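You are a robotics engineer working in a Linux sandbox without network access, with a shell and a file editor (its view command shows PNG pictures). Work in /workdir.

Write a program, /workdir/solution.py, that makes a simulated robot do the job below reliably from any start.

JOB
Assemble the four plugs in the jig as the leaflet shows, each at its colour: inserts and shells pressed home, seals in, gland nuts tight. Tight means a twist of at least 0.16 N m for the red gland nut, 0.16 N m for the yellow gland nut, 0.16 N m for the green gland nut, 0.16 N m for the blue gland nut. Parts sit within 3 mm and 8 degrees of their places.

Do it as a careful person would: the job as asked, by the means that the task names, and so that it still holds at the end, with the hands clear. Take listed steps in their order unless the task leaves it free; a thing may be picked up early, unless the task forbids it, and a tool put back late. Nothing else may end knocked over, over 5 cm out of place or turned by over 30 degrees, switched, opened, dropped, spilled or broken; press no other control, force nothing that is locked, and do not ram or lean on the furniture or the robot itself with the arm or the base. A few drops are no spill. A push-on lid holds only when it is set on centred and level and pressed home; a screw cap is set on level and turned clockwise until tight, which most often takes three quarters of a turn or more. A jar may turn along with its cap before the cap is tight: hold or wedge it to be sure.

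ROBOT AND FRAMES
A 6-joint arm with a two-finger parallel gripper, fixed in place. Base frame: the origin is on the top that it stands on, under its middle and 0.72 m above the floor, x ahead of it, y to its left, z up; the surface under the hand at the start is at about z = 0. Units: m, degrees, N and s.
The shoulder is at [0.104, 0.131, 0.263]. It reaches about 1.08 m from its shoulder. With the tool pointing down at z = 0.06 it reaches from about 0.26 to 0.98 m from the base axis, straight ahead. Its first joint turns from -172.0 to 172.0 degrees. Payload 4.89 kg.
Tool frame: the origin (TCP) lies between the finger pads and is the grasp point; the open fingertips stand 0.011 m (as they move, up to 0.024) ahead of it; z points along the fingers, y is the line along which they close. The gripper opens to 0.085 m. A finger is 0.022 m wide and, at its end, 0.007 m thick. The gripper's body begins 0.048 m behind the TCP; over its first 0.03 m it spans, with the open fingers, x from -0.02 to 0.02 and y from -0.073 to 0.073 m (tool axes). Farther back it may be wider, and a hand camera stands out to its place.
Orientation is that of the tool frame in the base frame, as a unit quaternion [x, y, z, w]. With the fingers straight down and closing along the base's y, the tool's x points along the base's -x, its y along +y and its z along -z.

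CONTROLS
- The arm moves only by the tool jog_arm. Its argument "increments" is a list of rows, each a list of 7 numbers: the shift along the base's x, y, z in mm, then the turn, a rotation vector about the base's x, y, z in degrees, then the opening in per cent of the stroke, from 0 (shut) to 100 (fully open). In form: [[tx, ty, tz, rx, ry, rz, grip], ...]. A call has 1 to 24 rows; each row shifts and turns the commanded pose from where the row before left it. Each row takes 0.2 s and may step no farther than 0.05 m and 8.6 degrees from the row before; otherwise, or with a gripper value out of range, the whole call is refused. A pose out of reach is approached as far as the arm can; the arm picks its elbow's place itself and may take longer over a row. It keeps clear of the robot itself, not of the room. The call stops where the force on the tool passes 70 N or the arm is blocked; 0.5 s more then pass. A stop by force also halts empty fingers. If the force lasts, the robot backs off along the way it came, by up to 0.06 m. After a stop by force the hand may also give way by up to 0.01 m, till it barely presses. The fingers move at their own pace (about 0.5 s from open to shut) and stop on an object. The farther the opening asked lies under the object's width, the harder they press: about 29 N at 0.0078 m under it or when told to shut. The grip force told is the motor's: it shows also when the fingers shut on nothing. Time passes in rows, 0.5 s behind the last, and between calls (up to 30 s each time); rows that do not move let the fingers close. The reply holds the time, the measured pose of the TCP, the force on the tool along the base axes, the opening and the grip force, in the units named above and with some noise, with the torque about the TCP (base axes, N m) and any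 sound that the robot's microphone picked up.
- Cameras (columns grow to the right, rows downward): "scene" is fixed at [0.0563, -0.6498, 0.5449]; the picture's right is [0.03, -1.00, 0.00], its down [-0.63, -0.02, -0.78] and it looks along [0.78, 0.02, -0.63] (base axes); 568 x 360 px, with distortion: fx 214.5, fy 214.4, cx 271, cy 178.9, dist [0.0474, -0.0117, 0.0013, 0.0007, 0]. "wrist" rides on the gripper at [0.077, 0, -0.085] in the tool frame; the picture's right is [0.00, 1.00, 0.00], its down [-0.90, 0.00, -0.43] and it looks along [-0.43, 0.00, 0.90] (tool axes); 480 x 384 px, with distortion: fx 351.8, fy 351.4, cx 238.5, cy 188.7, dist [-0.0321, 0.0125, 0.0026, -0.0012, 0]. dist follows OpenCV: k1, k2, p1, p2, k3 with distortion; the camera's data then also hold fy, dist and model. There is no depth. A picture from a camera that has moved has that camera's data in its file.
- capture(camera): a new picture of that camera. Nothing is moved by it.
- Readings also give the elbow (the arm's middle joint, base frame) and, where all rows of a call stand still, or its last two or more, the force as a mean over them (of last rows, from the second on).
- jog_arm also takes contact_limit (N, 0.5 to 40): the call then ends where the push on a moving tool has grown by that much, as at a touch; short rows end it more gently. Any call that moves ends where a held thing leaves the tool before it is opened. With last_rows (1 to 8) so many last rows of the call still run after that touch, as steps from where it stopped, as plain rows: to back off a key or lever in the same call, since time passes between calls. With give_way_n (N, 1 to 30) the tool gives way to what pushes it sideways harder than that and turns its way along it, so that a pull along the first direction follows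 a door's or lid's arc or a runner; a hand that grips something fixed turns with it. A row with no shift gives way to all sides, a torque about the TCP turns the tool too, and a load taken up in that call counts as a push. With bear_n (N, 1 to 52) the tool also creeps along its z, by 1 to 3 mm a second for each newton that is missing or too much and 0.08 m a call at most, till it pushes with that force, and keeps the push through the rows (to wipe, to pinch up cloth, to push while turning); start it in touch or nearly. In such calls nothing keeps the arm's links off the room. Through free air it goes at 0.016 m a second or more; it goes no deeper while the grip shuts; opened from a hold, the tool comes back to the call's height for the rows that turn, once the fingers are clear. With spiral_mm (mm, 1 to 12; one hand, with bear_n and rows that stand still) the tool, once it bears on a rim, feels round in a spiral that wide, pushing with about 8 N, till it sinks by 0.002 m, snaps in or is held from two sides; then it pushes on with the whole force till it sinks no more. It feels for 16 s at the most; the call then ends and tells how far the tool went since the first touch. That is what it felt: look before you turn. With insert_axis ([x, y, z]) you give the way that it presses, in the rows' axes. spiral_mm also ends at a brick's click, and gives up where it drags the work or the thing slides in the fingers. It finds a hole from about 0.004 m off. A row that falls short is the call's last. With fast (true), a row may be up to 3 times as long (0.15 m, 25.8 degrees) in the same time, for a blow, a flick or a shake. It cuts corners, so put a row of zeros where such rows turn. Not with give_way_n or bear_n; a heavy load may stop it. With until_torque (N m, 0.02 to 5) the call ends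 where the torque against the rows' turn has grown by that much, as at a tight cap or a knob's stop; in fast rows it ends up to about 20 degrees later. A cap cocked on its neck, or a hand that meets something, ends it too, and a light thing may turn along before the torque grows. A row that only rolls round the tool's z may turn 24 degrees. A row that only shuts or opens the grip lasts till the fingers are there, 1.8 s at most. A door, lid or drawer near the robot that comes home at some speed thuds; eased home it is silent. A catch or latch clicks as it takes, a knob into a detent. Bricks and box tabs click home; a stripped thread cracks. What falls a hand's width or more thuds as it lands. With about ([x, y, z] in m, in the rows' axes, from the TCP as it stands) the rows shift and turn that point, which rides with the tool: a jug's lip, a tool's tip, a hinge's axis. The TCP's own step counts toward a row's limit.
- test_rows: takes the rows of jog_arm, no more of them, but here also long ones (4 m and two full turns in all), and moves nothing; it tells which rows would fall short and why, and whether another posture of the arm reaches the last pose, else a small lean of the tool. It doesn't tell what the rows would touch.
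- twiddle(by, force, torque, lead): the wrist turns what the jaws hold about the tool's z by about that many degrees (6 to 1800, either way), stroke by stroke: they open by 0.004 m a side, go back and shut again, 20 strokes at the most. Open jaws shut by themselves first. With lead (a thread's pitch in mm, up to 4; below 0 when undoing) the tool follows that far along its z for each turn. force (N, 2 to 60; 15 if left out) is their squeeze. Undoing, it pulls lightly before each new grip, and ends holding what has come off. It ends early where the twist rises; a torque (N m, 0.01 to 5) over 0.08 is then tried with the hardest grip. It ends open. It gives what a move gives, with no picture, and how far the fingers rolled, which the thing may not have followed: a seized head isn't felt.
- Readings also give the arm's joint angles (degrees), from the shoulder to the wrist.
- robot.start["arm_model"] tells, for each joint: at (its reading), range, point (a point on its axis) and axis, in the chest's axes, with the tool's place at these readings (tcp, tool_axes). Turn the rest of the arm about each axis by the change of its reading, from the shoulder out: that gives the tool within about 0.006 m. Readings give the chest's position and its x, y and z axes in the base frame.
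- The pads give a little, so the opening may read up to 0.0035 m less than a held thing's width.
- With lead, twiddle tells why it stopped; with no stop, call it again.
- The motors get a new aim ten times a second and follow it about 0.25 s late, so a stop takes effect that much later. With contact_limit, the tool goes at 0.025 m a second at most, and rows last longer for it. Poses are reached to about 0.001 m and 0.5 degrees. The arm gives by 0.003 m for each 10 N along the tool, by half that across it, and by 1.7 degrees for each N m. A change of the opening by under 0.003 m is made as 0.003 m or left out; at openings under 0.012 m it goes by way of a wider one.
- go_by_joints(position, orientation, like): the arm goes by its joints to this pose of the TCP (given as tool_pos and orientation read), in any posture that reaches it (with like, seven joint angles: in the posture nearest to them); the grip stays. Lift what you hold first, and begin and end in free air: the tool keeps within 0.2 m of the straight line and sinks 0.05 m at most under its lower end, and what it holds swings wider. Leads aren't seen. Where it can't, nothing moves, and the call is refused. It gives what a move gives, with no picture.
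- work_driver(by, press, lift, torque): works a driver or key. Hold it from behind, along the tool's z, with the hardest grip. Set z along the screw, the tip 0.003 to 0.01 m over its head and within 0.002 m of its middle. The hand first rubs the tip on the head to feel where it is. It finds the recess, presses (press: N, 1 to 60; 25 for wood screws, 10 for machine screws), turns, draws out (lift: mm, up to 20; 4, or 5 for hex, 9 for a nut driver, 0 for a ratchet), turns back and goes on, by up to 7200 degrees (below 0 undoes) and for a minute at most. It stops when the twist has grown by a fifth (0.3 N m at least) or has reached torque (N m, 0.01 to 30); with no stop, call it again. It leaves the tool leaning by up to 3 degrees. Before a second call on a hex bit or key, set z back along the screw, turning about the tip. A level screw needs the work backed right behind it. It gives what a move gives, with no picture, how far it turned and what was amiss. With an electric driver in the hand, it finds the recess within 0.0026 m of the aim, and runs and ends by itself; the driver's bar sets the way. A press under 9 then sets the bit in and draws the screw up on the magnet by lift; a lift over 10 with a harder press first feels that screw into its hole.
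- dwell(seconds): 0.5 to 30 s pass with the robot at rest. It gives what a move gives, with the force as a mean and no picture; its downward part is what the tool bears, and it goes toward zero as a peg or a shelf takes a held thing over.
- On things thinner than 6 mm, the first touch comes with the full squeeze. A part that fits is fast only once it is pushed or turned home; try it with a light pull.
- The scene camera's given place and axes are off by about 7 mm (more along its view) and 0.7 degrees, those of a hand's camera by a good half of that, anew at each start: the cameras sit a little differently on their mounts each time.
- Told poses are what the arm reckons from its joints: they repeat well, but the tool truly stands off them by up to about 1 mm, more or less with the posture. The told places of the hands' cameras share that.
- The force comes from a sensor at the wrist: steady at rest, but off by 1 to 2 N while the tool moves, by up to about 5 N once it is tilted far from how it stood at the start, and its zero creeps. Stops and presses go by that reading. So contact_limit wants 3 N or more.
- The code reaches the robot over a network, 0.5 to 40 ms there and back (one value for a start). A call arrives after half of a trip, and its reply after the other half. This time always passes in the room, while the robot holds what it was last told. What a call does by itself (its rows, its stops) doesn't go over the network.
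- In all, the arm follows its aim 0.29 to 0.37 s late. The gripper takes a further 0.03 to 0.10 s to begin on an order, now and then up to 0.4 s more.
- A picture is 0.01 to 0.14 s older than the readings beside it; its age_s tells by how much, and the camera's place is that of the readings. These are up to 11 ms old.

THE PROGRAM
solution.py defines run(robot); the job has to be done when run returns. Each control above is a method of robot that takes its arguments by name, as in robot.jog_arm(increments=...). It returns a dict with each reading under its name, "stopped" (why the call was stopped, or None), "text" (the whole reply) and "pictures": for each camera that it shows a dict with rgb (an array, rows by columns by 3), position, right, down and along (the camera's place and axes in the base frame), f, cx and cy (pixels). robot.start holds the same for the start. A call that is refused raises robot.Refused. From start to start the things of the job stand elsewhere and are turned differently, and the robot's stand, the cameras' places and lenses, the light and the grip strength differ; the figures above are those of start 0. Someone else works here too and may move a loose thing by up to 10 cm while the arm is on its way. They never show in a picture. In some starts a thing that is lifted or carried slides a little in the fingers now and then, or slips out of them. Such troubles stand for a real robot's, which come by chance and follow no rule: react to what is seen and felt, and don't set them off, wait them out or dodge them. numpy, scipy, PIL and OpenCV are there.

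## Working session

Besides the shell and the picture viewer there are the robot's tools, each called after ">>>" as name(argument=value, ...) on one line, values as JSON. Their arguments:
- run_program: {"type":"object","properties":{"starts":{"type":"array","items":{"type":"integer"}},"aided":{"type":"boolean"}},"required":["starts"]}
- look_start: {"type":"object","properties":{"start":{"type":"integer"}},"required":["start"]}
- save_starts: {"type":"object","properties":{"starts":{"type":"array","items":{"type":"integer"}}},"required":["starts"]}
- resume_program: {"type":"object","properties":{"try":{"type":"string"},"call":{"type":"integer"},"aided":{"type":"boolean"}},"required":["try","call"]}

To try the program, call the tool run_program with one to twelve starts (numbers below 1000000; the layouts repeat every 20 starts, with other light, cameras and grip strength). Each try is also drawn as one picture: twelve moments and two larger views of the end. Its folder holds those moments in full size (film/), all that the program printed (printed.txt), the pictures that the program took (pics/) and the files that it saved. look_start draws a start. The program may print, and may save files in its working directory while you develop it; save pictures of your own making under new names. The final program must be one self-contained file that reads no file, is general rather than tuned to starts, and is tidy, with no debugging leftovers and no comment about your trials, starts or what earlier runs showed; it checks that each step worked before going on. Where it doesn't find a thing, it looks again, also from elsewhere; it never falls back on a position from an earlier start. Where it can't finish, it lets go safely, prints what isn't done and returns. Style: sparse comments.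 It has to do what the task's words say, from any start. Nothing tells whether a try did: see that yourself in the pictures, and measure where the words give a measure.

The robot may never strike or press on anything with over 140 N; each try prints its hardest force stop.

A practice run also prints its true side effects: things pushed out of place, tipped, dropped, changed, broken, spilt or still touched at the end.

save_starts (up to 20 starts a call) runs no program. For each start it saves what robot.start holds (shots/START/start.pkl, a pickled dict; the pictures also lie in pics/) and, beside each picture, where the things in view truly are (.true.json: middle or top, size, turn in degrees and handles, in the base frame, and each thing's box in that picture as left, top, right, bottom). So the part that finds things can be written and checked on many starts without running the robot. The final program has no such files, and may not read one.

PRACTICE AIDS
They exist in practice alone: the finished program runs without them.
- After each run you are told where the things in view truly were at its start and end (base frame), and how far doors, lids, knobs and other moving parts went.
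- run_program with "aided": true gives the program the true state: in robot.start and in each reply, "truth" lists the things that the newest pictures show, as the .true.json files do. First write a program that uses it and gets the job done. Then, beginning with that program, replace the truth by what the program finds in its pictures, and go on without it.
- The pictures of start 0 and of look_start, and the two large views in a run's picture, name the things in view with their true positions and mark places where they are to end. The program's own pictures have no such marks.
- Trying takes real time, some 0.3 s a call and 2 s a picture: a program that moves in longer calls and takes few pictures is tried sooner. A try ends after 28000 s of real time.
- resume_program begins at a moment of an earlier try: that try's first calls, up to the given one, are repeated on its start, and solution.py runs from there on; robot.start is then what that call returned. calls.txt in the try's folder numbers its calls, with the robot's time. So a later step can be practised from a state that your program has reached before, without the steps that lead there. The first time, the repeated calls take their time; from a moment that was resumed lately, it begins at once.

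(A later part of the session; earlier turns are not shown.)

>>> run_program(starts=[2,9,0,11], aided=true)

```text
start 2: the program ran to its end; ended at 387 s after 311 calls; force stops 0; side effects: none; picture: runs/016_start2/film.png
truly, at the start (base frame, m): cord seal middle [0.372, -0.556, 0.009], turned 122.0 degrees; cord seal middle [0.457, -0.844, 0.009], turned -110.0 degrees; red pin insert middle [0.281, -0.192, 0.027], turned -94.0 degrees; red plug shell middle [0.1, -0.726, 0.022], turned 53.0 degrees; red gland nut middle [0.383, -0.236, 0.011], turned -99.0 degrees; yellow pin insert middle [0.215, -0.187, 0.027], turned -94.0 degrees; yellow plug shell middle [0.281, -0.895, 0.022], turned -96.0 degrees; yellow gland nut middle [0.348, -0.352, 0.011], turned 37.0 degrees; green pin insert middle [0.276, -0.258, 0.027], turned -94.0 degrees; green plug shell middle [0.106, -0.653, 0.022], turned 88.0 degrees; green gland nut middle [0.46, -0.296, 0.011], turned -179.0 degrees; blue pin insert middle [0.243, -0.334, 0.018], turned 175.0 degrees; blue plug shell middle [0.273, -0.718, 0.022], turned -50.0 degrees; blue gland nut middle [0.435, -0.208, 0.011], turned -174.0 degrees; slotted block middle [0.246, -0.222, 0.012], turned -94.0 degrees; black lead middle [0.279, -0.024, 0.003]
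truly, at the end (base frame, m): cord seal middle [0.457, -0.844, 0.009], turned -110.0 degrees; red pin insert middle [0.21, -0.409, 0.029], turned 91.0 degrees; red plug shell middle [0.21, -0.409, 0.053], turned 21.0 degrees; red gland nut middle [0.383, -0.236, 0.011], turned -99.0 degrees; yellow pin insert middle [0.21, -0.483, 0.029], turned 91.0 degrees; yellow plug shell middle [0.06, -0.535, 0.019], turned 82.0 degrees; yellow gland nut middle [0.348, -0.352, 0.011], turned 37.0 degrees; green pin insert middle [0.21, -0.557, 0.029], turned 90.0 degrees; green plug shell middle [0.106, -0.653, 0.022], turned 88.0 degrees; green gland nut middle [0.46, -0.296, 0.011], turned -179.0 degrees; blue pin insert middle [0.21, -0.631, 0.029], turned 90.0 degrees; blue plug shell middle [0.273, -0.718, 0.022], turned -50.0 degrees; blue gland nut middle [0.435, -0.208, 0.011], turned -174.0 degrees; slotted block middle [0.246, -0.222, 0.012], turned -94.0 degrees; plug leaflet middle [0.511, -0.55, 0.133], turned -87.0 degrees
truly, parts that move: brown mailer left lid wing turns from 90 (shut) to 0 (open) degrees: 0 at the start, 0 to 0 on the way, 0 at the end

start 9: the program ran to its end; ended at 438 s after 333 calls; force stops 0; side effects: none; picture: runs/016_start9/film.png
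truly, at the start (base frame, m): red pin insert middle [0.256, -0.254, 0.027], turned -82.0 degrees; red plug shell middle [0.154, -0.899, 0.022], turned -63.0 degrees; red gland nut middle [0.368, -0.237, 0.011], turned -4.0 degrees; yellow pin insert middle [0.191, -0.263, 0.027], turned -82.0 degrees; yellow plug shell middle [0.256, -0.772, 0.022], turned -122.0 degrees; yellow gland nut middle [0.327, -0.411, 0.011], turned -79.0 degrees; green pin insert middle [0.354, -0.31, 0.019], turned -37.0 degrees; green plug shell middle [0.289, -0.879, 0.022], turned 105.0 degrees; green gland nut middle [0.356, -0.348, 0.011], turned -99.0 degrees; blue pin insert middle [0.249, -0.4, 0.019], turned 171.0 degrees; blue plug shell middle [0.351, -0.779, 0.022], turned 131.0 degrees; blue gland nut middle [0.429, -0.234, 0.011], turned -9.0 degrees; grey lead middle [0.425, -0.074, 0.003]; black lead middle [0.329, -0.074, 0.003]; grey lead connector middle [0.451, 0.033, 0.007], turned 0.0 degrees; grey lead plug middle [0.399, 0.035, 0.008], turned 0.0 degrees
truly, at the end (base frame, m): cord seal middle [0.433, -0.882, 0.009], turned 9.0 degrees; cord seal middle [0.479, -0.943, 0.009], turned 172.0 degrees; red plug shell middle [0.26, -0.459, 0.053], turned -108.0 degrees; red gland nut middle [0.368, -0.237, 0.011], turned -4.0 degrees; yellow pin insert middle [0.26, -0.533, 0.029], turned 90.0 degrees; yellow plug shell middle [0.167, -0.782, 0.022], turned -118.0 degrees; yellow gland nut middle [0.327, -0.411, 0.011], turned -79.0 degrees; green plug shell middle [0.289, -0.879, 0.022], turned 105.0 degrees; green gland nut middle [0.356, -0.348, 0.011], turned -99.0 degrees; blue pin insert middle [0.26, -0.681, 0.029], turned 90.0 degrees; blue plug shell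 middle [0.351, -0.779, 0.022], turned 131.0 degrees; blue gland nut middle [0.429, -0.234, 0.011], turned -9.0 degrees; plug leaflet middle [0.539, -0.55, 0.133], turned -91.0 degrees; mug middle [0.57, -1.03, 0.048], turned -130.0 degrees; white tape middle [0.23, -1.18, 0.009], turned 130.0 degrees
truly, parts that move: brown mailer left inner wall turns from 90 (shut) to 0 (open) degrees: 0 at the start, 0 to 0 on the way, 0 at the end; brown mailer left wall top turns from 90 (shut) to 0 (open) degrees: 0 at the start, 0 to 0 on the way, 0 at the end; brown mailer left back ear turns from 90 (shut) to 0 (open) degrees: 0 at the start, 0 to 0 on the way, 0 at the end; brown mailer left outer wall turns from 90 (shut) to 0 (open) degrees: -0 at the start, -0 to -0 on the way, -0 at the end

start 0: the program ran to its end; ended at 549 s after 482 calls; force stops 0; side effects: site seal0 is still touched; picture: runs/016_start0/film.png
truly, at the start (base frame, m): cord seal middle [0.838, -0.253, 0.009], turned -131.0 degrees; red pin insert middle [0.418, -0.058, 0.022], turned -82.0 degrees; red plug shell middle [0.803, -0.563, 0.022], turned 108.0 degrees; red gland nut middle [0.494, 0.03, 0.011], turned 43.0 degrees; yellow pin insert middle [0.409, -0.248, 0.027], turned -7.0 degrees; yellow plug shell middle [0.975, -0.437, 0.022], turned -49.0 degrees; yellow gland nut middle [0.637, -0.04, 0.011], turned -178.0 degrees; green pin insert middle [0.483, -0.19, 0.027], turned -7.0 degrees; green plug shell middle [0.695, -0.454, 0.022], turned 45.0 degrees; green gland nut middle [0.539, -0.106, 0.011], turned 154.0 degrees; blue pin insert middle [0.475, -0.256, 0.027], turned -7.0 degrees; blue plug shell middle [0.826, -0.306, 0.022],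 turned -145.0 degrees; blue gland nut middle [0.6, 0.09, 0.011], turned -105.0 degrees; plug leaflet middle [0.872, -0.077, 0.133], turned -44.0 degrees; slotted block middle [0.446, -0.219, 0.012], turned -7.0 degrees; grey lead middle [0.424, 0.178, 0.003]
truly, at the end (base frame, m): cord seal middle [0.581, -0.211, 0.094], turned -116.0 degrees; red pin insert middle [0.579, -0.211, 0.029], turned 134.0 degrees; red plug shell middle [0.579, -0.211, 0.053], turned -132.0 degrees; red gland nut middle [0.494, 0.03, 0.011], turned 43.0 degrees; yellow pin insert middle [0.631, -0.264, 0.029], turned 135.0 degrees; yellow plug shell middle [0.631, -0.264, 0.053], turned -167.0 degrees; yellow gland nut middle [0.637, -0.04, 0.011], turned -178.0 degrees; green plug shell middle [0.684, -0.316, 0.053], turned 0.0 degrees; green gland nut middle [0.539, -0.106, 0.011], turned 154.0 degrees; blue plug shell middle [0.736, -0.368, 0.053], turned -145.0 degrees; blue gland nut middle [0.6, 0.09, 0.011], turned -105.0 degrees; slotted block middle [0.446, -0.219, 0.012], turned -7.0 degrees; plug leaflet middle [0.872, -0.077, 0.133], turned -44.0 degrees; white lead middle [0.289, 0.043, 0.003]; black lead middle [0.356, 0.11, 0.003]; grey lead middle [0.424, 0.178, 0.003]
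truly, parts that move: brown mailer left inner wall turns from 90 (shut) to 0 (open) degrees: 0 at the start, 0 to 0 on the way, 0 at the end; brown mailer left wall top turns from 90 (shut) to 0 (open) degrees: 0 at the start, 0 to 0 on the way, 0 at the end

start 11: the program ran to its end; ended at 225 s after 194 calls; force stops 0; side effects: site red insert is still touched; picture: runs/016_start11/film.png
truly, at the start (base frame, m): cord seal middle [0.423, -0.305, 0.009], turned 7.0 degrees; cord seal middle [0.206, -0.379, 0.009], turned -86.0 degrees; red pin insert middle [0.785, -0.311, 0.018], turned -172.0 degrees; red plug shell middle [0.162, -0.146, 0.022], turned -84.0 degrees; red gland nut middle [0.841, -0.42, 0.011], turned -33.0 degrees; yellow pin insert middle [0.88, -0.143, 0.022], turned -101.0 degrees; yellow plug shell middle [0.166, -0.281, 0.022], turned -82.0 degrees; yellow gland nut middle [0.719, -0.292, 0.011], turned -146.0 degrees; green pin insert middle [0.626, -0.297, 0.022], turned -152.0 degrees; green plug shell middle [0.368, -0.11, 0.022], turned -48.0 degrees; green gland nut middle [0.677, -0.352, 0.011], turned 97.0 degrees; blue pin insert middle [0.678, -0.136, 0.027], turned -170.0 degrees; blue plug shell middle [0.274, -0.23, 0.022], turned -89.0 degrees; blue gland nut middle [0.868, -0.288, 0.011], turned -60.0 degrees; plug leaflet middle [0.481, -0.515, 0.133], turned 175.0 degrees; slotted block middle [0.717, -0.162, 0.012], turned -170.0 degrees
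truly, at the end (base frame, m): cord seal middle [0.423, -0.305, 0.009], turned 7.0 degrees; cord seal middle [0.206, -0.379, 0.009], turned -86.0 degrees; red pin insert middle [0.591, -0.209, 0.06], turned -180.0 degrees; red plug shell middle [0.162, -0.146, 0.022], turned -84.0 degrees; red gland nut middle [0.841, -0.42, 0.011], turned -33.0 degrees; yellow pin insert middle [0.88, -0.143, 0.022], turned -101.0 degrees; yellow plug shell middle [0.166, -0.281, 0.022], turned -82.0 degrees; yellow gland nut middle [0.719, -0.292, 0.011], turned -146.0 degrees; green pin insert middle [0.626, -0.297, 0.022], turned -152.0 degrees; green plug shell middle [0.368, -0.11, 0.022], turned -48.0 degrees; green gland nut middle [0.677, -0.352, 0.011], turned 97.0 degrees; blue pin insert middle [0.678, -0.136, 0.027], turned -170.0 degrees; blue plug shell middle [0.274, -0.23, 0.022], turned -89.0 degrees; blue gland nut middle [0.868, -0.288, 0.011], turned -60.0 degrees; slotted block middle [0.717, -0.162, 0.012], turned -170.0 degrees; plug leaflet middle [0.481, -0.515, 0.133], turned 175.0 degrees
```

```bash
cd /workdir; cat > lg.sh <<'E'
#!/bin/bash
# compact step log of a try
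grep -v "^[0-9]" /workdir/runs/$1/log.txt | grep -v "^>> \(check_hold\|carry\|pick\|let_go\|locate\|push\)\|^<< \(check_hold\|carry\)" | cut -c1-${2:-150}
E
chmod +x lg.sh; ./lg.sh 016_start2 | head -90
```

```text
>> take . call 23
== stock blue insert <242.6 -333.2 18.6 tilt 105.3 x@-4>
>> move_on red insert red call 66
== located red insert <280.9 -191.0 26.7 tilt 0.2 x@86> err [-0.1  1.  -0.3] true tilt 0 yaw -94.0
== in hand [-8.6  0.2 27.9] lean 9.7 [0.75, 0.74, 0.59, 0.67, 0.58, 0.64, 0.56, 0.56] err [ 0.1  0.3 -0.2] true tilt 0 yaw -94.0
== in hand [-8.6  0.3 27.9] lean 9.6 [0.65, 0.64, 0.55, 0.63, 0.54, 0.56, 0.43, 0.58] err [-0.8  0.7 -0.8] true tilt 0 yaw 91.0
>> fit <210.1 -408.5 30.3 tilt 0.0 x@-90> call 85
<< push True
<< fit True
<< move_on True
>> move_on yellow insert yellow call 105
== located yellow insert <215.2 -186.6 27.0 tilt 0.5 x@86> err [ 0.2  0.4 -0. ] true tilt 0 yaw -94.0
== in hand [ 9.4  0.3 27.6] lean -20.1 [0.83] err [-0.1 -0.5  0.9] true tilt 0 yaw -94.0
== in hand [ 9.4  0.3 33.4] lean -18.7 [0.6, 0.84, 0.71, 0.8, 0.67, 0.74, 0.59, 0.6] err [ 0.9 -0.3 -0.9] true tilt 1 yaw 93.0
== in hand [ 9.5  0.3 33.1] lean -18.7 [0.86] err [1.2 0.5 0.4] true tilt 1 yaw 91.0
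>> fit <210.0 -482.5 30.3 tilt 0.0 x@-90> call 128
<< push True
<< fit True
<< move_on True
>> move_on green insert green call 138
== located green insert <276.3 -257.1 26.7 tilt 0.4 x@85> err [ 0.3  0.9 -0.3] true tilt 0 yaw -94.0
== in hand [-0.1  0.2 27.1] lean -0.2 [0.8, 0.77, 0.7, 0.7, 0.64, 0.64, 0.61, 0.57] err [-0.5  0.9 -0.6] true tilt 0 yaw -95.0
== in hand [-0.1  0.3 27.2] lean -0.2 [0.6, 0.58, 0.58, 0.58, 0.46, 0.44, 0.44, 0.39] err [-0.1  0.3 -0.6] true tilt 0 yaw 91.0
>> fit <209.8 -556.5 30.3 tilt 0.0 x@-90> call 157
<< push True
<< fit True
<< move_on True
>> move_on blue insert blue call 167
== located blue insert <243.2 -333.4 17.7 tilt 105.0 x@-6> err [ 0.2  0.6 -0.3] true tilt 106 yaw 175.0
== in hand [-14.7   0.1  21.4] lean 90.2 [0.73, 0.71, 0.69, 0.56, 0.58, 0.53, 0.53, 0.54] err [-0.3  0.8 -0.5] true tilt 106 yaw 175.0
== in hand [-14.7   0.2  21.5] lean 90.0 [0.77, 0.71, 0.73, 0.68, 0.6, 0.52, 0.49, 0.56] err [-0.  -0.2 -1.3] true tilt 50 yaw 91.0
>> set_down <49.9 -519.2 15.6 tilt 49.0 x@-90> call 191
<< move_on False
>> move_on blue insert blue call 195
== located blue insert <52.0 -518.6 15.4 tilt 47.7 x@-90> err [-0.   0.4  0.4] true tilt 48 yaw 90.0
== in hand [-12.9   0.3  25.8] lean 50.2 [0.8] err [0.4 0.1 0. ] true tilt 48 yaw 90.0
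== in hand [-12.7   0.3  25.7] lean 50.3 [0.6, 0.56, 0.48, 0.52, 0.48, 0.33, 0.29, 0.44] err [ 0.5  0.  -0.7] true tilt 1 yaw 90.0
>> fit <209.7 -630.5 30.3 tilt 0.0 x@-90> call 222
<< fit False
>> press blue insert call 227
<< push True
<< press (True, 50.59)
<< move_on True
>> move_on red shell red call 237
== located red shell <100.4 -725.5 21.4 tilt 0.2 x@-0> err [ 0.4  0.5 -0.6] true tilt 0 yaw 53.0
== in hand [-0.   0.2  9.7] lean 0.4 [0.87] err [-0.4  0.6  0.3] true tilt 0 yaw 52.0
== in hand [0.1 0.2 9.6] lean 0.2 [0.78, 0.77, 0.57, 0.73, 0.58, 0.6, 0.45, 0.51] err [-0.3  0.3 -0.6] true tilt 1 yaw 22.0
>> fit <210.1 -408.5 52.8 tilt 0.0 x@-30> call 255
<< push True
<< fit True
<< move_on True
>> move_on yellow shell yellow call 273
== located yellow shell <281.0 -895.0 21.3 tilt 0.5 x@0> err [ 0.  -0.  -0.7] true tilt 0 yaw -96.0
== in hand [-1.1  0.1  9.5] lean -10.2 [0.86] err [ 0.  -0.4 -0.2] true tilt 0 yaw -96.0
== in hand [-0.7  0.1 10.3] lean -10.4 [0.79, 0.64, 0.55, 0.65, 0.69, 0.66, 0.48, 0.58] err [ 0.4 -0.4 -0.1] true tilt 1 yaw 114.0
>> set_down <29.9 -519.2 21.7 tilt 0.0 x@-150> call 291
<< move_on False
>> move_on yellow shell yellow call 295
== located yellow shell <30.4 -520.1 21.5 tilt 0.2 x@-0> err [-0.6 -0.1 -0.5] true tilt 0 yaw 115.0
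== in hand [0.4 0.1 9.7] lean -0.1 [0.85] err [ 0.6  0.2 -0.5] true tilt 1 yaw 114.0
!! carry the arm was stopped on its way: stopped in row 11: the held thing left the tool; the commanded pose is now the measured one
!! move_on the arm was stopped on its way: stopped in row 11: the held thing left the tool; the commanded pose is now the measured one
Traceback (most recent call last):
  File "solution.py", line 12, in run
    if job.move_on(part,colour): break
       ~~~~~~~~~~~^^^^^^^^^^^^^
  File "/workdir/dev.py", line 54, in g
    try: r=f(*a,**k)
           ~^^^^^^^^
  File "/workdir/lib.py", line 1592, in move_on
    place, is_home = handler.carry(planner)
                     ~~~~~~~~~~~~~^^^^^^^^^
  File "/workdir/dev.py", line 54, in g
    try: r=f(*a,**k)
           ~^^^^^^^^
  File "/workdir/lib.py", line 1398, in carry
    if pilot.go(above) and arm.can_follow(straight(above, tool, 10)):
       ~~~~~~~~^^^^^^^
  File "/workdir/lib.py", line 1041, in go
    raise Trouble("the arm was stopped on its way: " + str(arm.reply["stopped"]))
lib.Trouble: the arm was stopped on its way: stopped in row 11: the held thing left the tool; the commanded pose is now the measured one

real 485.19968700408936
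```

```bash
cd /workdir; cat > lg.sh <<'E'
#!/bin/bash
# compact step log of a try
grep -v "^[0-9]" /workdir/runs/$1/log.txt | grep -v "^>> \(check_hold\|carry\|pick\|let_go\|locate\|push\)\|^<< \(check_hold\|carry\|move_on\|push\)\|^  \+[~^]\|^    \|dev.py\|^!! move_on" | sed 's/\(\[[01]\.[0-9]*\), [0-9., ]*\]/\1..]/' | cut -c1-${2:-150}
E
./lg.sh 016_start9 | tail -n +10 | head -60; echo; ./lg.sh 016_start11; echo;  ./lg.sh 016_start0 | tail -14
```

```text
>> move_on yellow insert yellow call 77
== located yellow insert <190.7 -263.6 27.6 tilt 0.3 x@98> err [-0.3 -0.6  0.6] true tilt 0 yaw -82.0
== in hand [ 7.7  0.2 27.9] lean -10.1 [0.82] err [-0.5 -0.8  0.9] true tilt 0 yaw -82.0
== in hand [ 7.6  0.2 28. ] lean -10.0 [0.83] err [0.2 0.2 1.1] true tilt 0 yaw 90.0
>> fit <260.0 -532.8 30.8 tilt 0.0 x@-90> call 95
<< fit True
>> move_on green insert green call 111
== located green insert <354.6 -310.3 19.8 tilt 142.9 x@143> err [ 0.6 -0.3  0.8] true tilt 142 yaw -37.0
== in hand [-4.1  0.2 19.2] lean 110.3 [0.74..] err [-0.5 -1.3  0.5] true tilt 144 yaw -36.0
== in hand [-4.1  0.3 19.1] lean 110.3 [0.83] err [ 0.6  0.5 -0.4] true tilt 49 yaw 57.0
>> set_down <100.1 -529.2 15.6 tilt 49.0 x@-120> call 129
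>> move_on green insert green call 133
== located green insert <99.8 -529.8 15.9 tilt 47.7 x@-123> err [-0.2  0.2  0.9] true tilt 48 yaw 57.0
== in hand [-13.8   0.2  24.1] lean 50.4 [0.6..] err [ 0.1 -0.   1.2] true tilt 49 yaw 58.0
== in hand [-13.9   0.3  24.1] lean 50.8 [0.78..] err [-0.3 -0.6  0.2] true tilt 2 yaw -89.0
>> fit <259.8 -606.8 30.8 tilt 0.0 x@90> call 164
<< fit False
>> press green insert call 172
<< press (True, 50.90)
>> move_on blue insert blue call 182
== located blue insert <248.8 -400.1 19.8 tilt 141.7 x@-9> err [-0.2 -0.1  0.8] true tilt 142 yaw 171.0
== in hand [-5.4  0.  19.4] lean -119.7 [0.77..] err [ 0.6 -0.7 -0.5] true tilt 140 yaw 173.0
== in hand [-5.5  0.1 19.4] lean -119.5 [0.85] err [ 0.5 -0.7  0.1] true tilt 104 yaw -149.0
>> set_down <100.1 -529.2 18.2 tilt 106.0 x@30> call 200
>> move_on blue insert blue call 204
== located blue insert <104.4 -542.3 19.9 tilt 142.5 x@38> err [-0.6 -0.3  0.9] true tilt 142 yaw -143.0
== in hand [-2.1  0.1 16.6] lean -90.0 [0.81..] err [-0.  -0.2 -0.1] true tilt 142 yaw -142.0
== in hand [-2.1  0.2 16.7] lean -89.8 [0.84] err [0.7 0.4 0.7] true tilt 48 yaw -59.0
>> set_down <100.1 -529.2 15.6 tilt 49.0 x@120> call 225
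>> move_on blue insert blue call 229
== located blue insert <97.3 -530.0 15.8 tilt 47.4 x@121> err [0.3 0.  0.8] true tilt 48 yaw -59.0
== in hand [-2.   0.1 25.4] lean -1.4 [0.55..] err [0.8 0.4 0.2] true tilt 49 yaw -59.0
== in hand [-2.   0.1 25.5] lean -1.3 [0.8] err [0.1 0.4 0.5] true tilt 1 yaw 90.0
>> fit <259.5 -680.8 30.8 tilt 0.0 x@-90> call 248
<< fit True
>> move_on red shell red call 279
== located red shell <154.5 -899.0 22.2 tilt 0.3 x@0> err [ 0.5 -0.   0.2] true tilt 0 yaw -63.0
== in hand [-1.9  0.1  9.2] lean 0.1 [0.62..] err [0.4 0.5 0.6] true tilt 0 yaw -63.0
== in hand [-1.9  0.1  9.2] lean -0.0 [0.72..] err [-0.2 -0.1  0.8] true tilt 1 yaw -108.0
>> fit <260.3 -458.8 53.3 tilt 0.0 x@-45> call 297
<< fit True
>> move_on yellow shell yellow call 327
!! locate the yellow shell is not where it was
== located yellow shell None 
Traceback (most recent call last):
  File "solution.py", line 12, in run
  File "/workdir/lib.py", line 1589, in move_on
  File "/workdir/lib.py", line 1168, in locate
lib.Trouble: the yellow shell is not where it was

real 529.9716687202454

>> take . call 23
== stock red insert <785.4 -309.8 17.2 tilt 105.6 x@-174>
>> move_on red insert red call 107
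== located red insert <785.6 -310.2 18.1 tilt 105.6 x@-171> err [0.6 0.8 0.1] true tilt 106 yaw -172.0
== in hand [-15.2  -0.2  22. ] lean 80.0 [0.79..] err [-0.   1.1 -0.1] true tilt 106 yaw -172.0
== in hand [-15.4  -0.2  22.2] lean 80.0 [0.77..] err [-0.1  1.   0.1] true tilt 49 yaw 149.0
>> set_down <578.6 -48.5 15.6 tilt 49.0 x@150> call 125
>> move_on red insert red call 129
== located red insert <577.7 -48.6 15.7 tilt 47.8 x@150> err [-0.3  0.4  0.7] true tilt 48 yaw 150.0
== in hand [-0.  -0.3 27.3] lean -0.2 [0.8..] err [0.2 0.2 0.1] true tilt 48 yaw 149.0
== in hand [-0.1 -0.5 27.6] lean -0.4 [0.8] err [0.5 0.7 0.5] true tilt 1 yaw -178.0
>> fit <590.9 -208.4 30.4 tilt 0.0 x@-180> call 147
!! fit the red insert does not go in
Traceback (most recent call last):
  File "solution.py", line 12, in run
  File "/workdir/lib.py", line 1596, in move_on
  File "/workdir/lib.py", line 1464, in fit
lib.Trouble: the red insert does not go in

real 288.81427216529846

>> set_down <487.3 -402.6 8.6 tilt 0.0 x@-150> call 413
>> move_on seal red call 417
== located seal <488.4 -402.9 9.2 tilt 0.7 x@-0> err [-0.6  0.1  0.2] true tilt 0 yaw 82.0
== in hand [-0.3 -0.  25.3] lean 0.0 [0.57..] err [0.2 0.7 0.7] true tilt 1 yaw 80.0
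== in hand [-0.4 -0.  25.2] lean -0.0 [0.61..] err [-0.8  0.6  0.9] true tilt 1 yaw -115.0
>> fit <578.8 -211.1 75.6 tilt 0.0 x@165> call 435
!! fit the seal does not go in
Traceback (most recent call last):
  File "solution.py", line 12, in run
  File "/workdir/lib.py", line 1596, in move_on
  File "/workdir/lib.py", line 1464, in fit
lib.Trouble: the seal does not go in

real 674.354255437851
```

```bash
cd /workdir; sed -n '/>> fit <590.9/,/!! fit/p' runs/016_start11/log.txt | grep -v "jog 1  " | cut -c1-170 | head -14; echo;  sed -n '/>> fit <578.8 -211.1 75/,/!! fit/p' runs/016_start0/log.txt | grep -v "jog 1  "| cut -c1-170 | head -14; echo; sed -n '/>> fit <259.5 -680.8/,/<< fit/p;/>> fit <260.3 -458.8/,/<< fit/p' runs/016_start9/log.txt | cut -c1-150| grep -v "jog 1  "; ls runs/016_start11/hold* runs/016_start0/hold* | tail -5
```

```text
>> fit <590.9 -208.4 30.4 tilt 0.0 x@-180> call 147
148 t=179 jog 2  [ 591.1 -207.3   79.2] F [0.3, 0.4, 0.2] T [-0.07, 0.05, 0.01] gap 30.9 25.0 j6 -125.6 
150 t=181 jog 8 {'contact_limit': 4} [ 591.2 -208.2   69.9] F [1.1, -0.3, -1.7] T [-0.11, 0.0, -0.1] gap 30.9 24.8 j6 -125.5 stopped in row 5: the force on the tool chang
153 t=184 jog 6 {'contact_limit': 4} [ 591.8 -207.8   73. ] F [-0.4, 0.3, -0.1] T [-0.14, 0.08, 0.0] gap 30.9 24.9 j6 -125.6 stopped in row 2: the force on the tool chang
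156 t=187 jog 7 {'contact_limit': 4} [ 591.6 -207.4   73.6] F [0.5, 0.4, 0.1] T [-0.1, 0.11, 0.0] gap 30.9 24.5 j6 -125.6 stopped in row 4: the force on the tool changed 
159 t=190 jog 7 {'contact_limit': 4} [ 591.2 -207.7   69.8] F [0.6, -0.1, -1.8] T [-0.12, -0.09, -0.11] gap 30.9 24.7 j6 -125.4 stopped in row 5: the force on the tool ch
162 t=193 jog 6 {'contact_limit': 4} [ 590.2 -207.3   74.4] F [2.2, 0.5, 0.4] T [-0.09, -0.05, 0.0] gap 30.9 24.6 j6 -125.4 stopped in row 3: the force on the tool change
165 t=196 jog 8 {'contact_limit': 4} [ 590.3 -207.9   74.5] F [0.5, 0.6, 0.2] T [-0.08, 0.07, 0.01] gap 30.9 24.9 j6 -125.4 stopped in row 3: the force on the tool change
168 t=199 jog 8 {'contact_limit': 4} [ 591.5 -208.4   74.1] F [0.4, 0.7, 0.0] T [-0.09, 0.05, 0.0] gap 30.9 24.9 j6 -125.4 stopped in row 4: the force on the tool changed
171 t=202 jog 8 {'contact_limit': 4} [ 592.4 -207.7   74.3] F [-1.3, 0.3, 0.7] T [-0.07, 0.14, 0.01] gap 30.9 24.5 j6 -125.2 stopped in row 4: the force on the tool chang
174 t=205 jog 8 {'contact_limit': 4} [ 591.6 -206.5   73.7] F [0.0, 0.9, -0.1] T [-0.13, 0.01, 0.0] gap 30.9 25.1 j6 -125.2 stopped in row 4: the force on the tool change
177 t=208 jog 7 {'contact_limit': 4} [ 590.9 -206.7   69.3] F [0.9, 0.5, -0.4] T [-0.18, -0.05, -0.06] gap 30.9 24.7 j6 -125.0 stopped in row 5: the force on the tool cha
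180 t=211 jog 6 {'contact_limit': 4} [ 590.3 -206.1   71.8] F [4.4, 0.8, -1.5] T [-0.14, -0.24, 0.02] gap 30.9 24.6 j6 -125.2 stopped in row 3: the force on the tool chan
183 t=214 jog 7 {'contact_limit': 4} [ 589.5 -207.9   75. ] F [-0.1, 0.9, 1.1] T [-0.11, -0.09, 0.01] gap 30.9 25.2 j6 -125.4 stopped in row 3: the force on the tool chan

>> fit <578.8 -211.1 75.6 tilt 0.0 x@165> call 435
436 t=506 jog 2  [ 580.1 -211.5  111.3] F [0.2, 0.0, 0.3] T [0.02, 0.04, -0.01] gap 12.4 20.6 j6 -20.6 
438 t=508 jog 4 {'contact_limit': 4} [ 579.8 -211.7  108.8] F [0.6, -0.2, 1.5] T [0.04, 0.14, 0.0] gap 12.4 21.1 j6 -20.6 stopped in row 3: the force on the tool changed 
441 t=511 jog 4 {'contact_limit': 4} [ 581.  -211.3  109.3] F [1.1, 0.7, 0.9] T [-0.09, 0.16, -0.01] gap 12.4 20.9 j6 -20.5 stopped in row 3: the force on the tool change
444 t=514 jog 4 {'contact_limit': 4} [ 579.9 -210.3  108.7] F [-0.1, -0.4, 1.1] T [0.02, 0.06, 0.0] gap 12.4 20.9 j6 -20.5 stopped in row 4: the force on the tool changed
447 t=517 jog 4 {'contact_limit': 4} [ 579.1 -210.7  108. ] F [-0.2, -0.4, 0.1] T [-0.01, 0.04, 0.0] gap 12.4 20.7 j6 -20.6 stopped in row 4: the force on the tool change
450 t=520 jog 4 {'contact_limit': 4} [ 578.9 -211.6  107.6] F [0.2, -0.2, 1.1] T [0.04, 0.07, -0.01] gap 12.4 20.9 j6 -20.7 stopped in row 3: the force on the tool change
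453 t=522 jog 4 {'contact_limit': 4} [ 579.1 -212.6  108.2] F [0.2, -0.4, 1.2] T [0.09, 0.08, -0.01] gap 12.4 20.5 j6 -20.8 stopped in row 3: the force on the tool change
456 t=525 jog 4 {'contact_limit': 4} [ 579.9 -212.1  108.7] F [-0.3, 0.7, -0.1] T [-0.06, 0.01, -0.01] gap 12.4 20.2 j6 -20.7 stopped in row 3: the force on the tool chan
459 t=528 jog 4 {'contact_limit': 4} [ 581.8 -210.9  109.1] F [0.3, -0.1, 0.6] T [0.03, 0.06, -0.01] gap 12.4 20.5 j6 -20.5 stopped in row 3: the force on the tool change
462 t=531 jog 4 {'contact_limit': 4} [ 581.  -210.1  109.1] F [0.0, -0.3, 1.0] T [0.05, 0.01, 0.0] gap 12.4 20.8 j6 -20.4 stopped in row 3: the force on the tool changed 
465 t=533 jog 4 {'contact_limit': 4} [ 579.4 -210.2  108.6] F [0.4, -0.8, 1.3] T [0.05, 0.13, 0.0] gap 12.4 20.7 j6 -20.5 stopped in row 4: the force on the tool changed 
468 t=536 jog 4 {'contact_limit': 4} [ 578.5 -210.4  107.6] F [0.3, -0.2, 0.7] T [-0.03, 0.07, 0.0] gap 12.4 20.5 j6 -20.6 stopped in row 4: the force on the tool changed
471 t=539 jog 4 {'contact_limit': 4} [ 577.8 -212.4  107.9] F [0.5, 0.6, 0.8] T [-0.01, 0.04, -0.01] gap 12.4 20.8 j6 -20.8 stopped in row 4: the force on the tool change

>> fit <260.3 -458.8 30.8 tilt 0.0 x@-90> call 67
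68 t=105 jog 2  [ 260.3 -458.2   78.2] F [-0.5, 0.3, 0.1] T [-0.01, -0.08, -0.01] gap 30.4 43.3 j6 41.0 
70 t=108 jog 8 {'contact_limit': 4} [ 260.4 -458.7   59. ] F [-0.3, 0.1, 1.1] T [0.0, -0.04, 0.02] gap 30.4 43.3 j6 41.0 stopped in row 8: the force o
>> push 26 . call 70
71 t=109 jog 2  [ 260.4 -458.8   58.9] F [-0.4, 1.0, 5.4] T [0.03, -0.04, 0.02] gap 30.4 43.4 j6 41.0 
72 t=110 jog 2  [ 260.4 -458.8   58.8] F [-1.1, 3.5, 13.4] T [0.12, -0.06, 0.01] gap 30.4 42.9 j6 41.1 
73 t=112 jog 2  [ 260.5 -458.8   58.7] F [-1.8, 2.5, 18.2] T [0.09, 0.03, 0.01] gap 30.4 43.3 j6 41.1 
74 t=113 jog 2  [ 260.4 -458.5   57.6] F [0.1, 3.4, 24.7] T [0.15, -0.05, -0.03] gap 30.4 43.3 j6 41.0 heard: snap
75 t=114 jog 2  [ 260.4 -458.6   57.6] F [0.0, 0.0, 0.5] T [-0.06, -0.05, -0.01] gap 30.4 42.9 j6 41.1 
<< push True
<< fit True
>> fit <259.5 -680.8 30.8 tilt 0.0 x@-90> call 248
249 t=345 jog 2  [ 259.2 -681.3   77.2] F [0.3, 0.3, -0.5] T [-0.04, 0.04, 0.01] gap 30.7 43.2 j6 96.2 
251 t=347 jog 8 {'contact_limit': 4} [ 259.4 -681.5   73.8] F [-0.7, 0.7, 0.9] T [-0.07, -0.12, 0.01] gap 30.7 42.9 j6 96.3 stopped in row 4: the forc
254 t=350 jog 8 {'contact_limit': 4} [ 261.2 -681.2   72.4] F [1.4, 1.2, 0.5] T [0.1, -0.01, -0.01] gap 30.7 43.0 j6 96.4 stopped in row 4: the force 
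257 t=353 jog 8 {'contact_limit': 4} [ 260.5 -680.9   72.9] F [1.0, -0.3, 0.5] T [0.12, -0.13, -0.02] gap 30.7 43.3 j6 96.4 stopped in row 4: the forc
260 t=356 jog 8 {'contact_limit': 4} [ 258.7 -680.4   74. ] F [0.1, -1.0, 1.0] T [0.18, 0.02, -0.01] gap 30.7 43.1 j6 96.2 stopped in row 4: the force
263 t=359 jog 8 {'contact_limit': 4} [ 258.2 -681.2   74. ] F [-0.1, 0.3, 1.0] T [-0.01, -0.02, -0.03] gap 30.7 42.9 j6 96.2 stopped in row 4: the for
266 t=362 jog 8 {'contact_limit': 4} [ 258.5 -682.3   73.9] F [0.8, -0.6, 0.5] T [0.08, 0.12, 0.0] gap 30.7 43.0 j6 96.2 stopped in row 4: the force o
269 t=366 jog 8 {'contact_limit': 4} [ 259.5 -682.3   73.7] F [-0.4, -0.1, 1.7] T [0.03, -0.06, 0.0] gap 30.7 43.0 j6 96.3 stopped in row 4: the force
272 t=370 jog 8 {'contact_limit': 4} [ 261.6 -681.    56.7] F [0.0, -0.5, 1.2] T [0.09, -0.01, -0.04] gap 30.7 43.0 j6 96.5 stopped in row 8: the forc
>> push 26 . call 272
273 t=371 jog 2  [ 261.5 -681.1   56.6] F [3.0, 1.8, 5.1] T [0.19, -0.05, -0.09] gap 30.7 43.1 j6 96.5 
274 t=372 jog 2  [ 261.7 -681.2   56.3] F [-0.2, 2.1, 10.5] T [0.32, 0.04, -0.06] gap 30.7 43.2 j6 96.6 
275 t=373 jog 2  [ 261.8 -681.    55.9] F [1.6, 3.2, 14.8] T [0.29, 0.01, -0.11] gap 30.7 43.4 j6 96.6 
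276 t=374 jog 2  [ 262.  -680.9   55.2] F [-0.3, 3.0, 17.6] T [0.3, 0.15, -0.05] gap 30.7 43.2 j6 96.7 heard: snap
277 t=375 jog 2  [ 261.9 -680.9   55.2] F [3.1, -1.4, 3.6] T [0.26, 0.1, -0.06] gap 30.7 43.2 j6 96.6 
<< push True
<< fit True
>> fit <260.3 -458.8 53.3 tilt 0.0 x@-45> call 297
298 t=399 jog 2  [ 257.8 -457.2   87.8] F [0.3, -0.4, -0.2] T [0.07, 0.05, 0.01] gap 37.2 43.2 j6 7.9 
300 t=402 jog 9 {'contact_limit': 4} [ 258.  -457.5   73.2] F [0.7, -0.4, 0.3] T [0.02, -0.11, 0.0] gap 37.2 43.3 j6 7.9 stopped in row 7: the force o
303 t=405 jog 5 {'contact_limit': 4} [ 259.  -457.6   72.4] F [1.1, -0.4, -0.4] T [0.13, -0.04, 0.01] gap 37.2 43.2 j6 8.0 stopped in row 4: the force
306 t=408 jog 5 {'contact_limit': 4} [ 259.  -456.8   72.4] F [1.4, -0.5, 0.6] T [0.02, -0.06, -0.01] gap 37.2 43.0 j6 8.0 stopped in row 4: the force
309 t=411 jog 5 {'contact_limit': 4} [ 257.6 -456.4   73.8] F [1.3, -0.8, 0.4] T [0.04, -0.11, -0.02] gap 37.2 43.5 j6 7.9 stopped in row 3: the force
312 t=414 jog 6 {'contact_limit': 4} [ 257.7 -457.2   73.9] F [1.6, -1.2, -0.6] T [0.09, -0.01, -0.01] gap 37.2 43.2 j6 7.9 stopped in row 4: the forc
315 t=417 jog 6 {'contact_limit': 4} [ 257.7 -458.    73.5] F [1.3, -0.8, -0.7] T [0.13, -0.08, 0.0] gap 37.2 43.2 j6 7.8 stopped in row 4: the force 
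318 t=420 jog 6 {'contact_limit': 4} [ 259.  -458.    72.4] F [1.1, 0.2, 0.7] T [0.03, -0.12, -0.01] gap 37.2 43.5 j6 8.0 stopped in row 4: the force 
321 t=424 jog 5 {'contact_limit': 4} [ 259.9 -457.1   63.7] F [0.0, -0.3, 0.8] T [0.04, 0.0, 0.0] gap 37.2 43.3 j6 8.1 stopped in row 5: the force on 
>> push 26 . call 321
322 t=425 jog 2  [ 259.9 -457.3   63.6] F [-0.5, 0.1, 5.0] T [0.08, -0.06, -0.01] gap 37.2 42.9 j6 8.2 
323 t=426 jog 2  [ 259.8 -457.3   63.4] F [0.7, 0.8, 12.7] T [0.09, -0.05, 0.0] gap 37.2 42.8 j6 8.1 
324 t=427 jog 2  [ 260.2 -457.1   62.6] F [2.2, 2.9, 15.7] T [0.03, 0.0, -0.01] gap 37.2 43.0 j6 8.2 heard: snap
325 t=428 jog 2  [ 260.2 -457.1   62.6] F [3.1, 0.2, 2.4] T [-0.03, 0.05, -0.02] gap 37.2 43.3 j6 8.2 
<< push True
<< fit True
runs/016_start0/hold_0435.jpg
runs/016_start11/hold_0121.jpg
runs/016_start11/hold_0125.jpg
runs/016_start11/hold_0143.jpg
runs/016_start11/hold_0147.jpg
```

```bash
cd /workdir; grep -m2 "stopped in row" runs/016_start11/log.txt | sed 's/.*stopped/stopped/'; python3 - <<'E'
import cv2,numpy as np,glob
fs=['runs/016_start11/hold_0147.jpg','runs/016_start0/hold_0435.jpg','runs/016_start9/hold_0297.jpg','runs/016_start2/hold_0157.jpg','runs/016_start2/hold_0222.jpg','runs/016_start9/hold_0244.jpg']
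ims=[cv2.resize(cv2.imread(f)[60:300,120:360],None,fx=2,fy=2,interpolation=cv2.INTER_CUBIC) for f in fs]
cv2.imwrite('tmp/a.png',np.vstack([np.hstack(ims[:3]),np.hstack(ims[3:])]))
E
```

```text
stopped in row 6: the force on the tool changed by as much as was asked; the commanded pose now lies on the row's line, as far along as the tool got
stopped in row 5: the force on the tool changed by as much as was asked; the commanded pose now lies on the row's line, as far along as the tool got[ WARN:0@0.029] global loadsave.cpp:275 findDecoder imread_('runs/016_start9/hold_0244.jpg'): can't open/read file: check file path/integrity
Traceback (most recent call last):
  File "<stdin>", line 3, in <module>
TypeError: 'NoneType' object is not subscriptable
```

View /workdir/tmp/a.png

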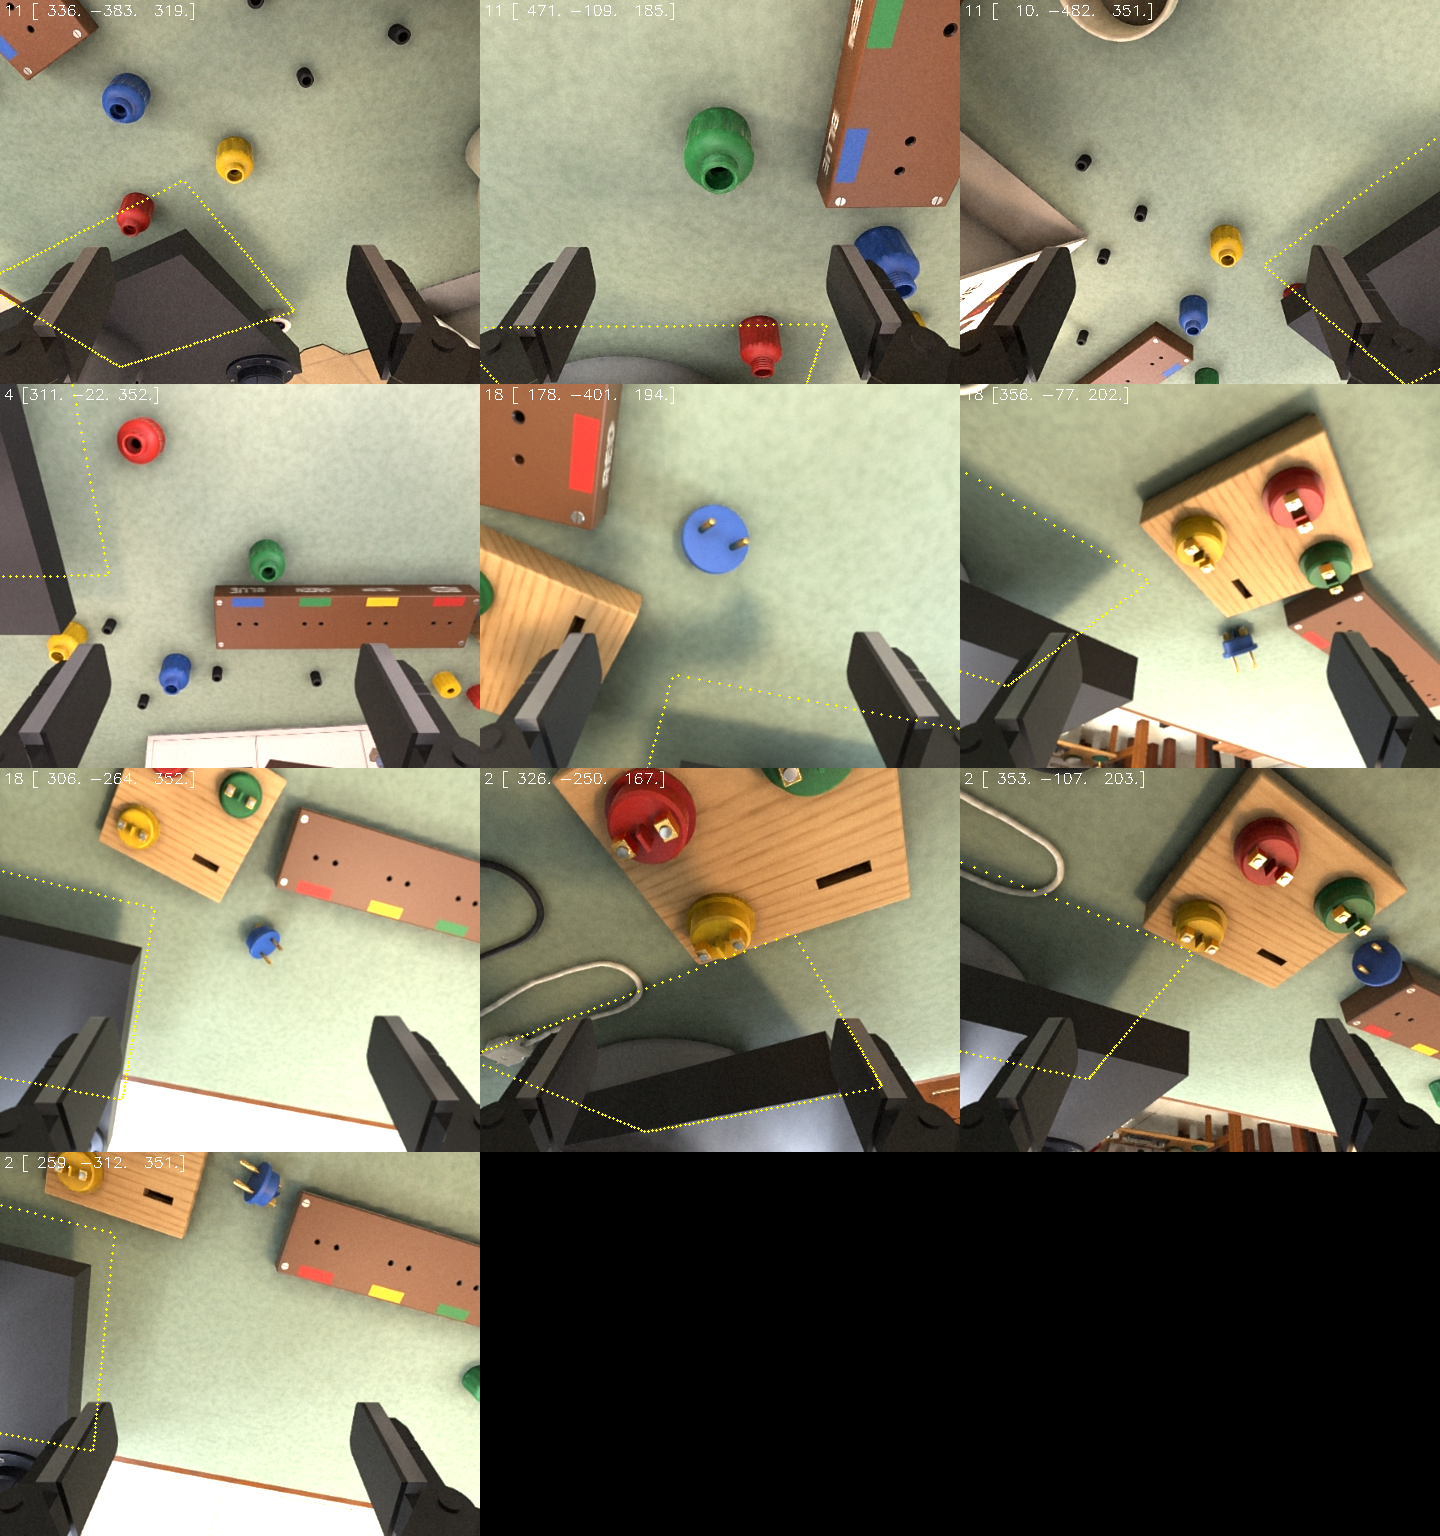

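```bash
cd /workdir; python3 - <<'E'
import cv2,numpy as np,glob
fs=['runs/016_start11/hold_0147.jpg','runs/016_start0/hold_0435.jpg','runs/016_start9/hold_0297.jpg','runs/016_start2/hold_0157.jpg','runs/016_start2/hold_0222.jpg','runs/016_start9/hold_0248.jpg']
ims=[cv2.resize(cv2.imread(f)[50:260,135:345],None,fx=2,fy=2,interpolation=cv2.INTER_CUBIC) for f in fs]
cv2.imwrite('tmp/b.png',np.vstack([np.hstack(ims[:3]),np.hstack(ims[3:])]))
E
grep -n "stopped in" runs/016_start9/log.txt | head -5 | cut -c1-330; sed -n '/>> set_down <100.1 -529.2 15.6 tilt 49.0 x@-120/,/>> move_on/p' runs/016_start9/log.txt | cut -c1-200
```

```text
65:70 t=108 jog 8 {'contact_limit': 4} [ 260.4 -458.7   59. ] F [-0.3, 0.1, 1.1] T [0.0, -0.04, 0.02] gap 30.4 43.3 j6 41.0 stopped in row 8: the force on the tool changed by as much as was asked; the commanded pose now lies on the row's line, as far along as the tool got
105:98 t=141 jog 8 {'contact_limit': 4} [ 261.6 -535.9   75.8] F [-0.8, 0.4, -1.3] T [-0.07, -0.14, 0.01] gap 30.7 42.9 j6 -23.7 stopped in row 4: the force on the tool changed by as much as was asked; the commanded pose now lies on the row's line, as far along as the tool got
108:101 t=144 jog 8 {'contact_limit': 4} [ 262.3 -536.    76. ] F [-1.4, 0.6, -0.2] T [0.01, -0.12, 0.02] gap 30.7 43.4 j6 -23.6 stopped in row 4: the force on the tool changed by as much as was asked; the commanded pose now lies on the row's line, as far along as the tool got
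111:104 t=148 jog 8 {'contact_limit': 4} [ 261.7 -535.3   61.6] F [-0.8, -0.6, 0.1] T [-0.01, -0.09, 0.02] gap 30.7 43.3 j6 -23.6 stopped in row 8: the force on the tool changed by as much as was asked; the commanded pose now lies on the row's line, as far along as the tool got
150:131 t=187 jog 6 {'contact_limit': 3} [ 111.6 -537.8   27.6] F [0.8, -2.1, 0.3] T [0.23, 0.12, -0.2] gap 36.9 43.0 j6 -30.8 stopped in row 6: the force on the tool changed by as much as was asked; the commanded pose now lies on the row's line, as far along as the tool got
>> set_down <100.1 -529.2 15.6 tilt 49.0 x@-120> call 129
130 t=185 jog 4  [ 111.7 -537.5   36.5] F [0.4, -2.2, -1.8] T [0.32, 0.22, -0.24] gap 36.9 42.6 j6 -30.8 
131 t=187 jog 6 {'contact_limit': 3} [ 111.6 -537.8   27.6] F [0.8, -2.1, 0.3] T [0.23, 0.12, -0.2] gap 36.9 43.0 j6 -30.8 stopped in row 6: the force on the tool changed by as much as was asked; the 
>> let_go 55.00 call 131
132 t=188 jog 2  [ 111.6 -537.8   27.6] F [0.9, -2.1, -0.4] T [0.22, 0.12, -0.19] gap 49.1 0.0 j6 -30.8 
133 t=190 jog 4  [ 111.3 -539.    82.7] F [0.4, -2.5, -1.3] T [0.29, 0.17, -0.28] gap 49.1 0.0 j6 -30.9 
<< move_on False
>> move_on green insert green call 133
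```

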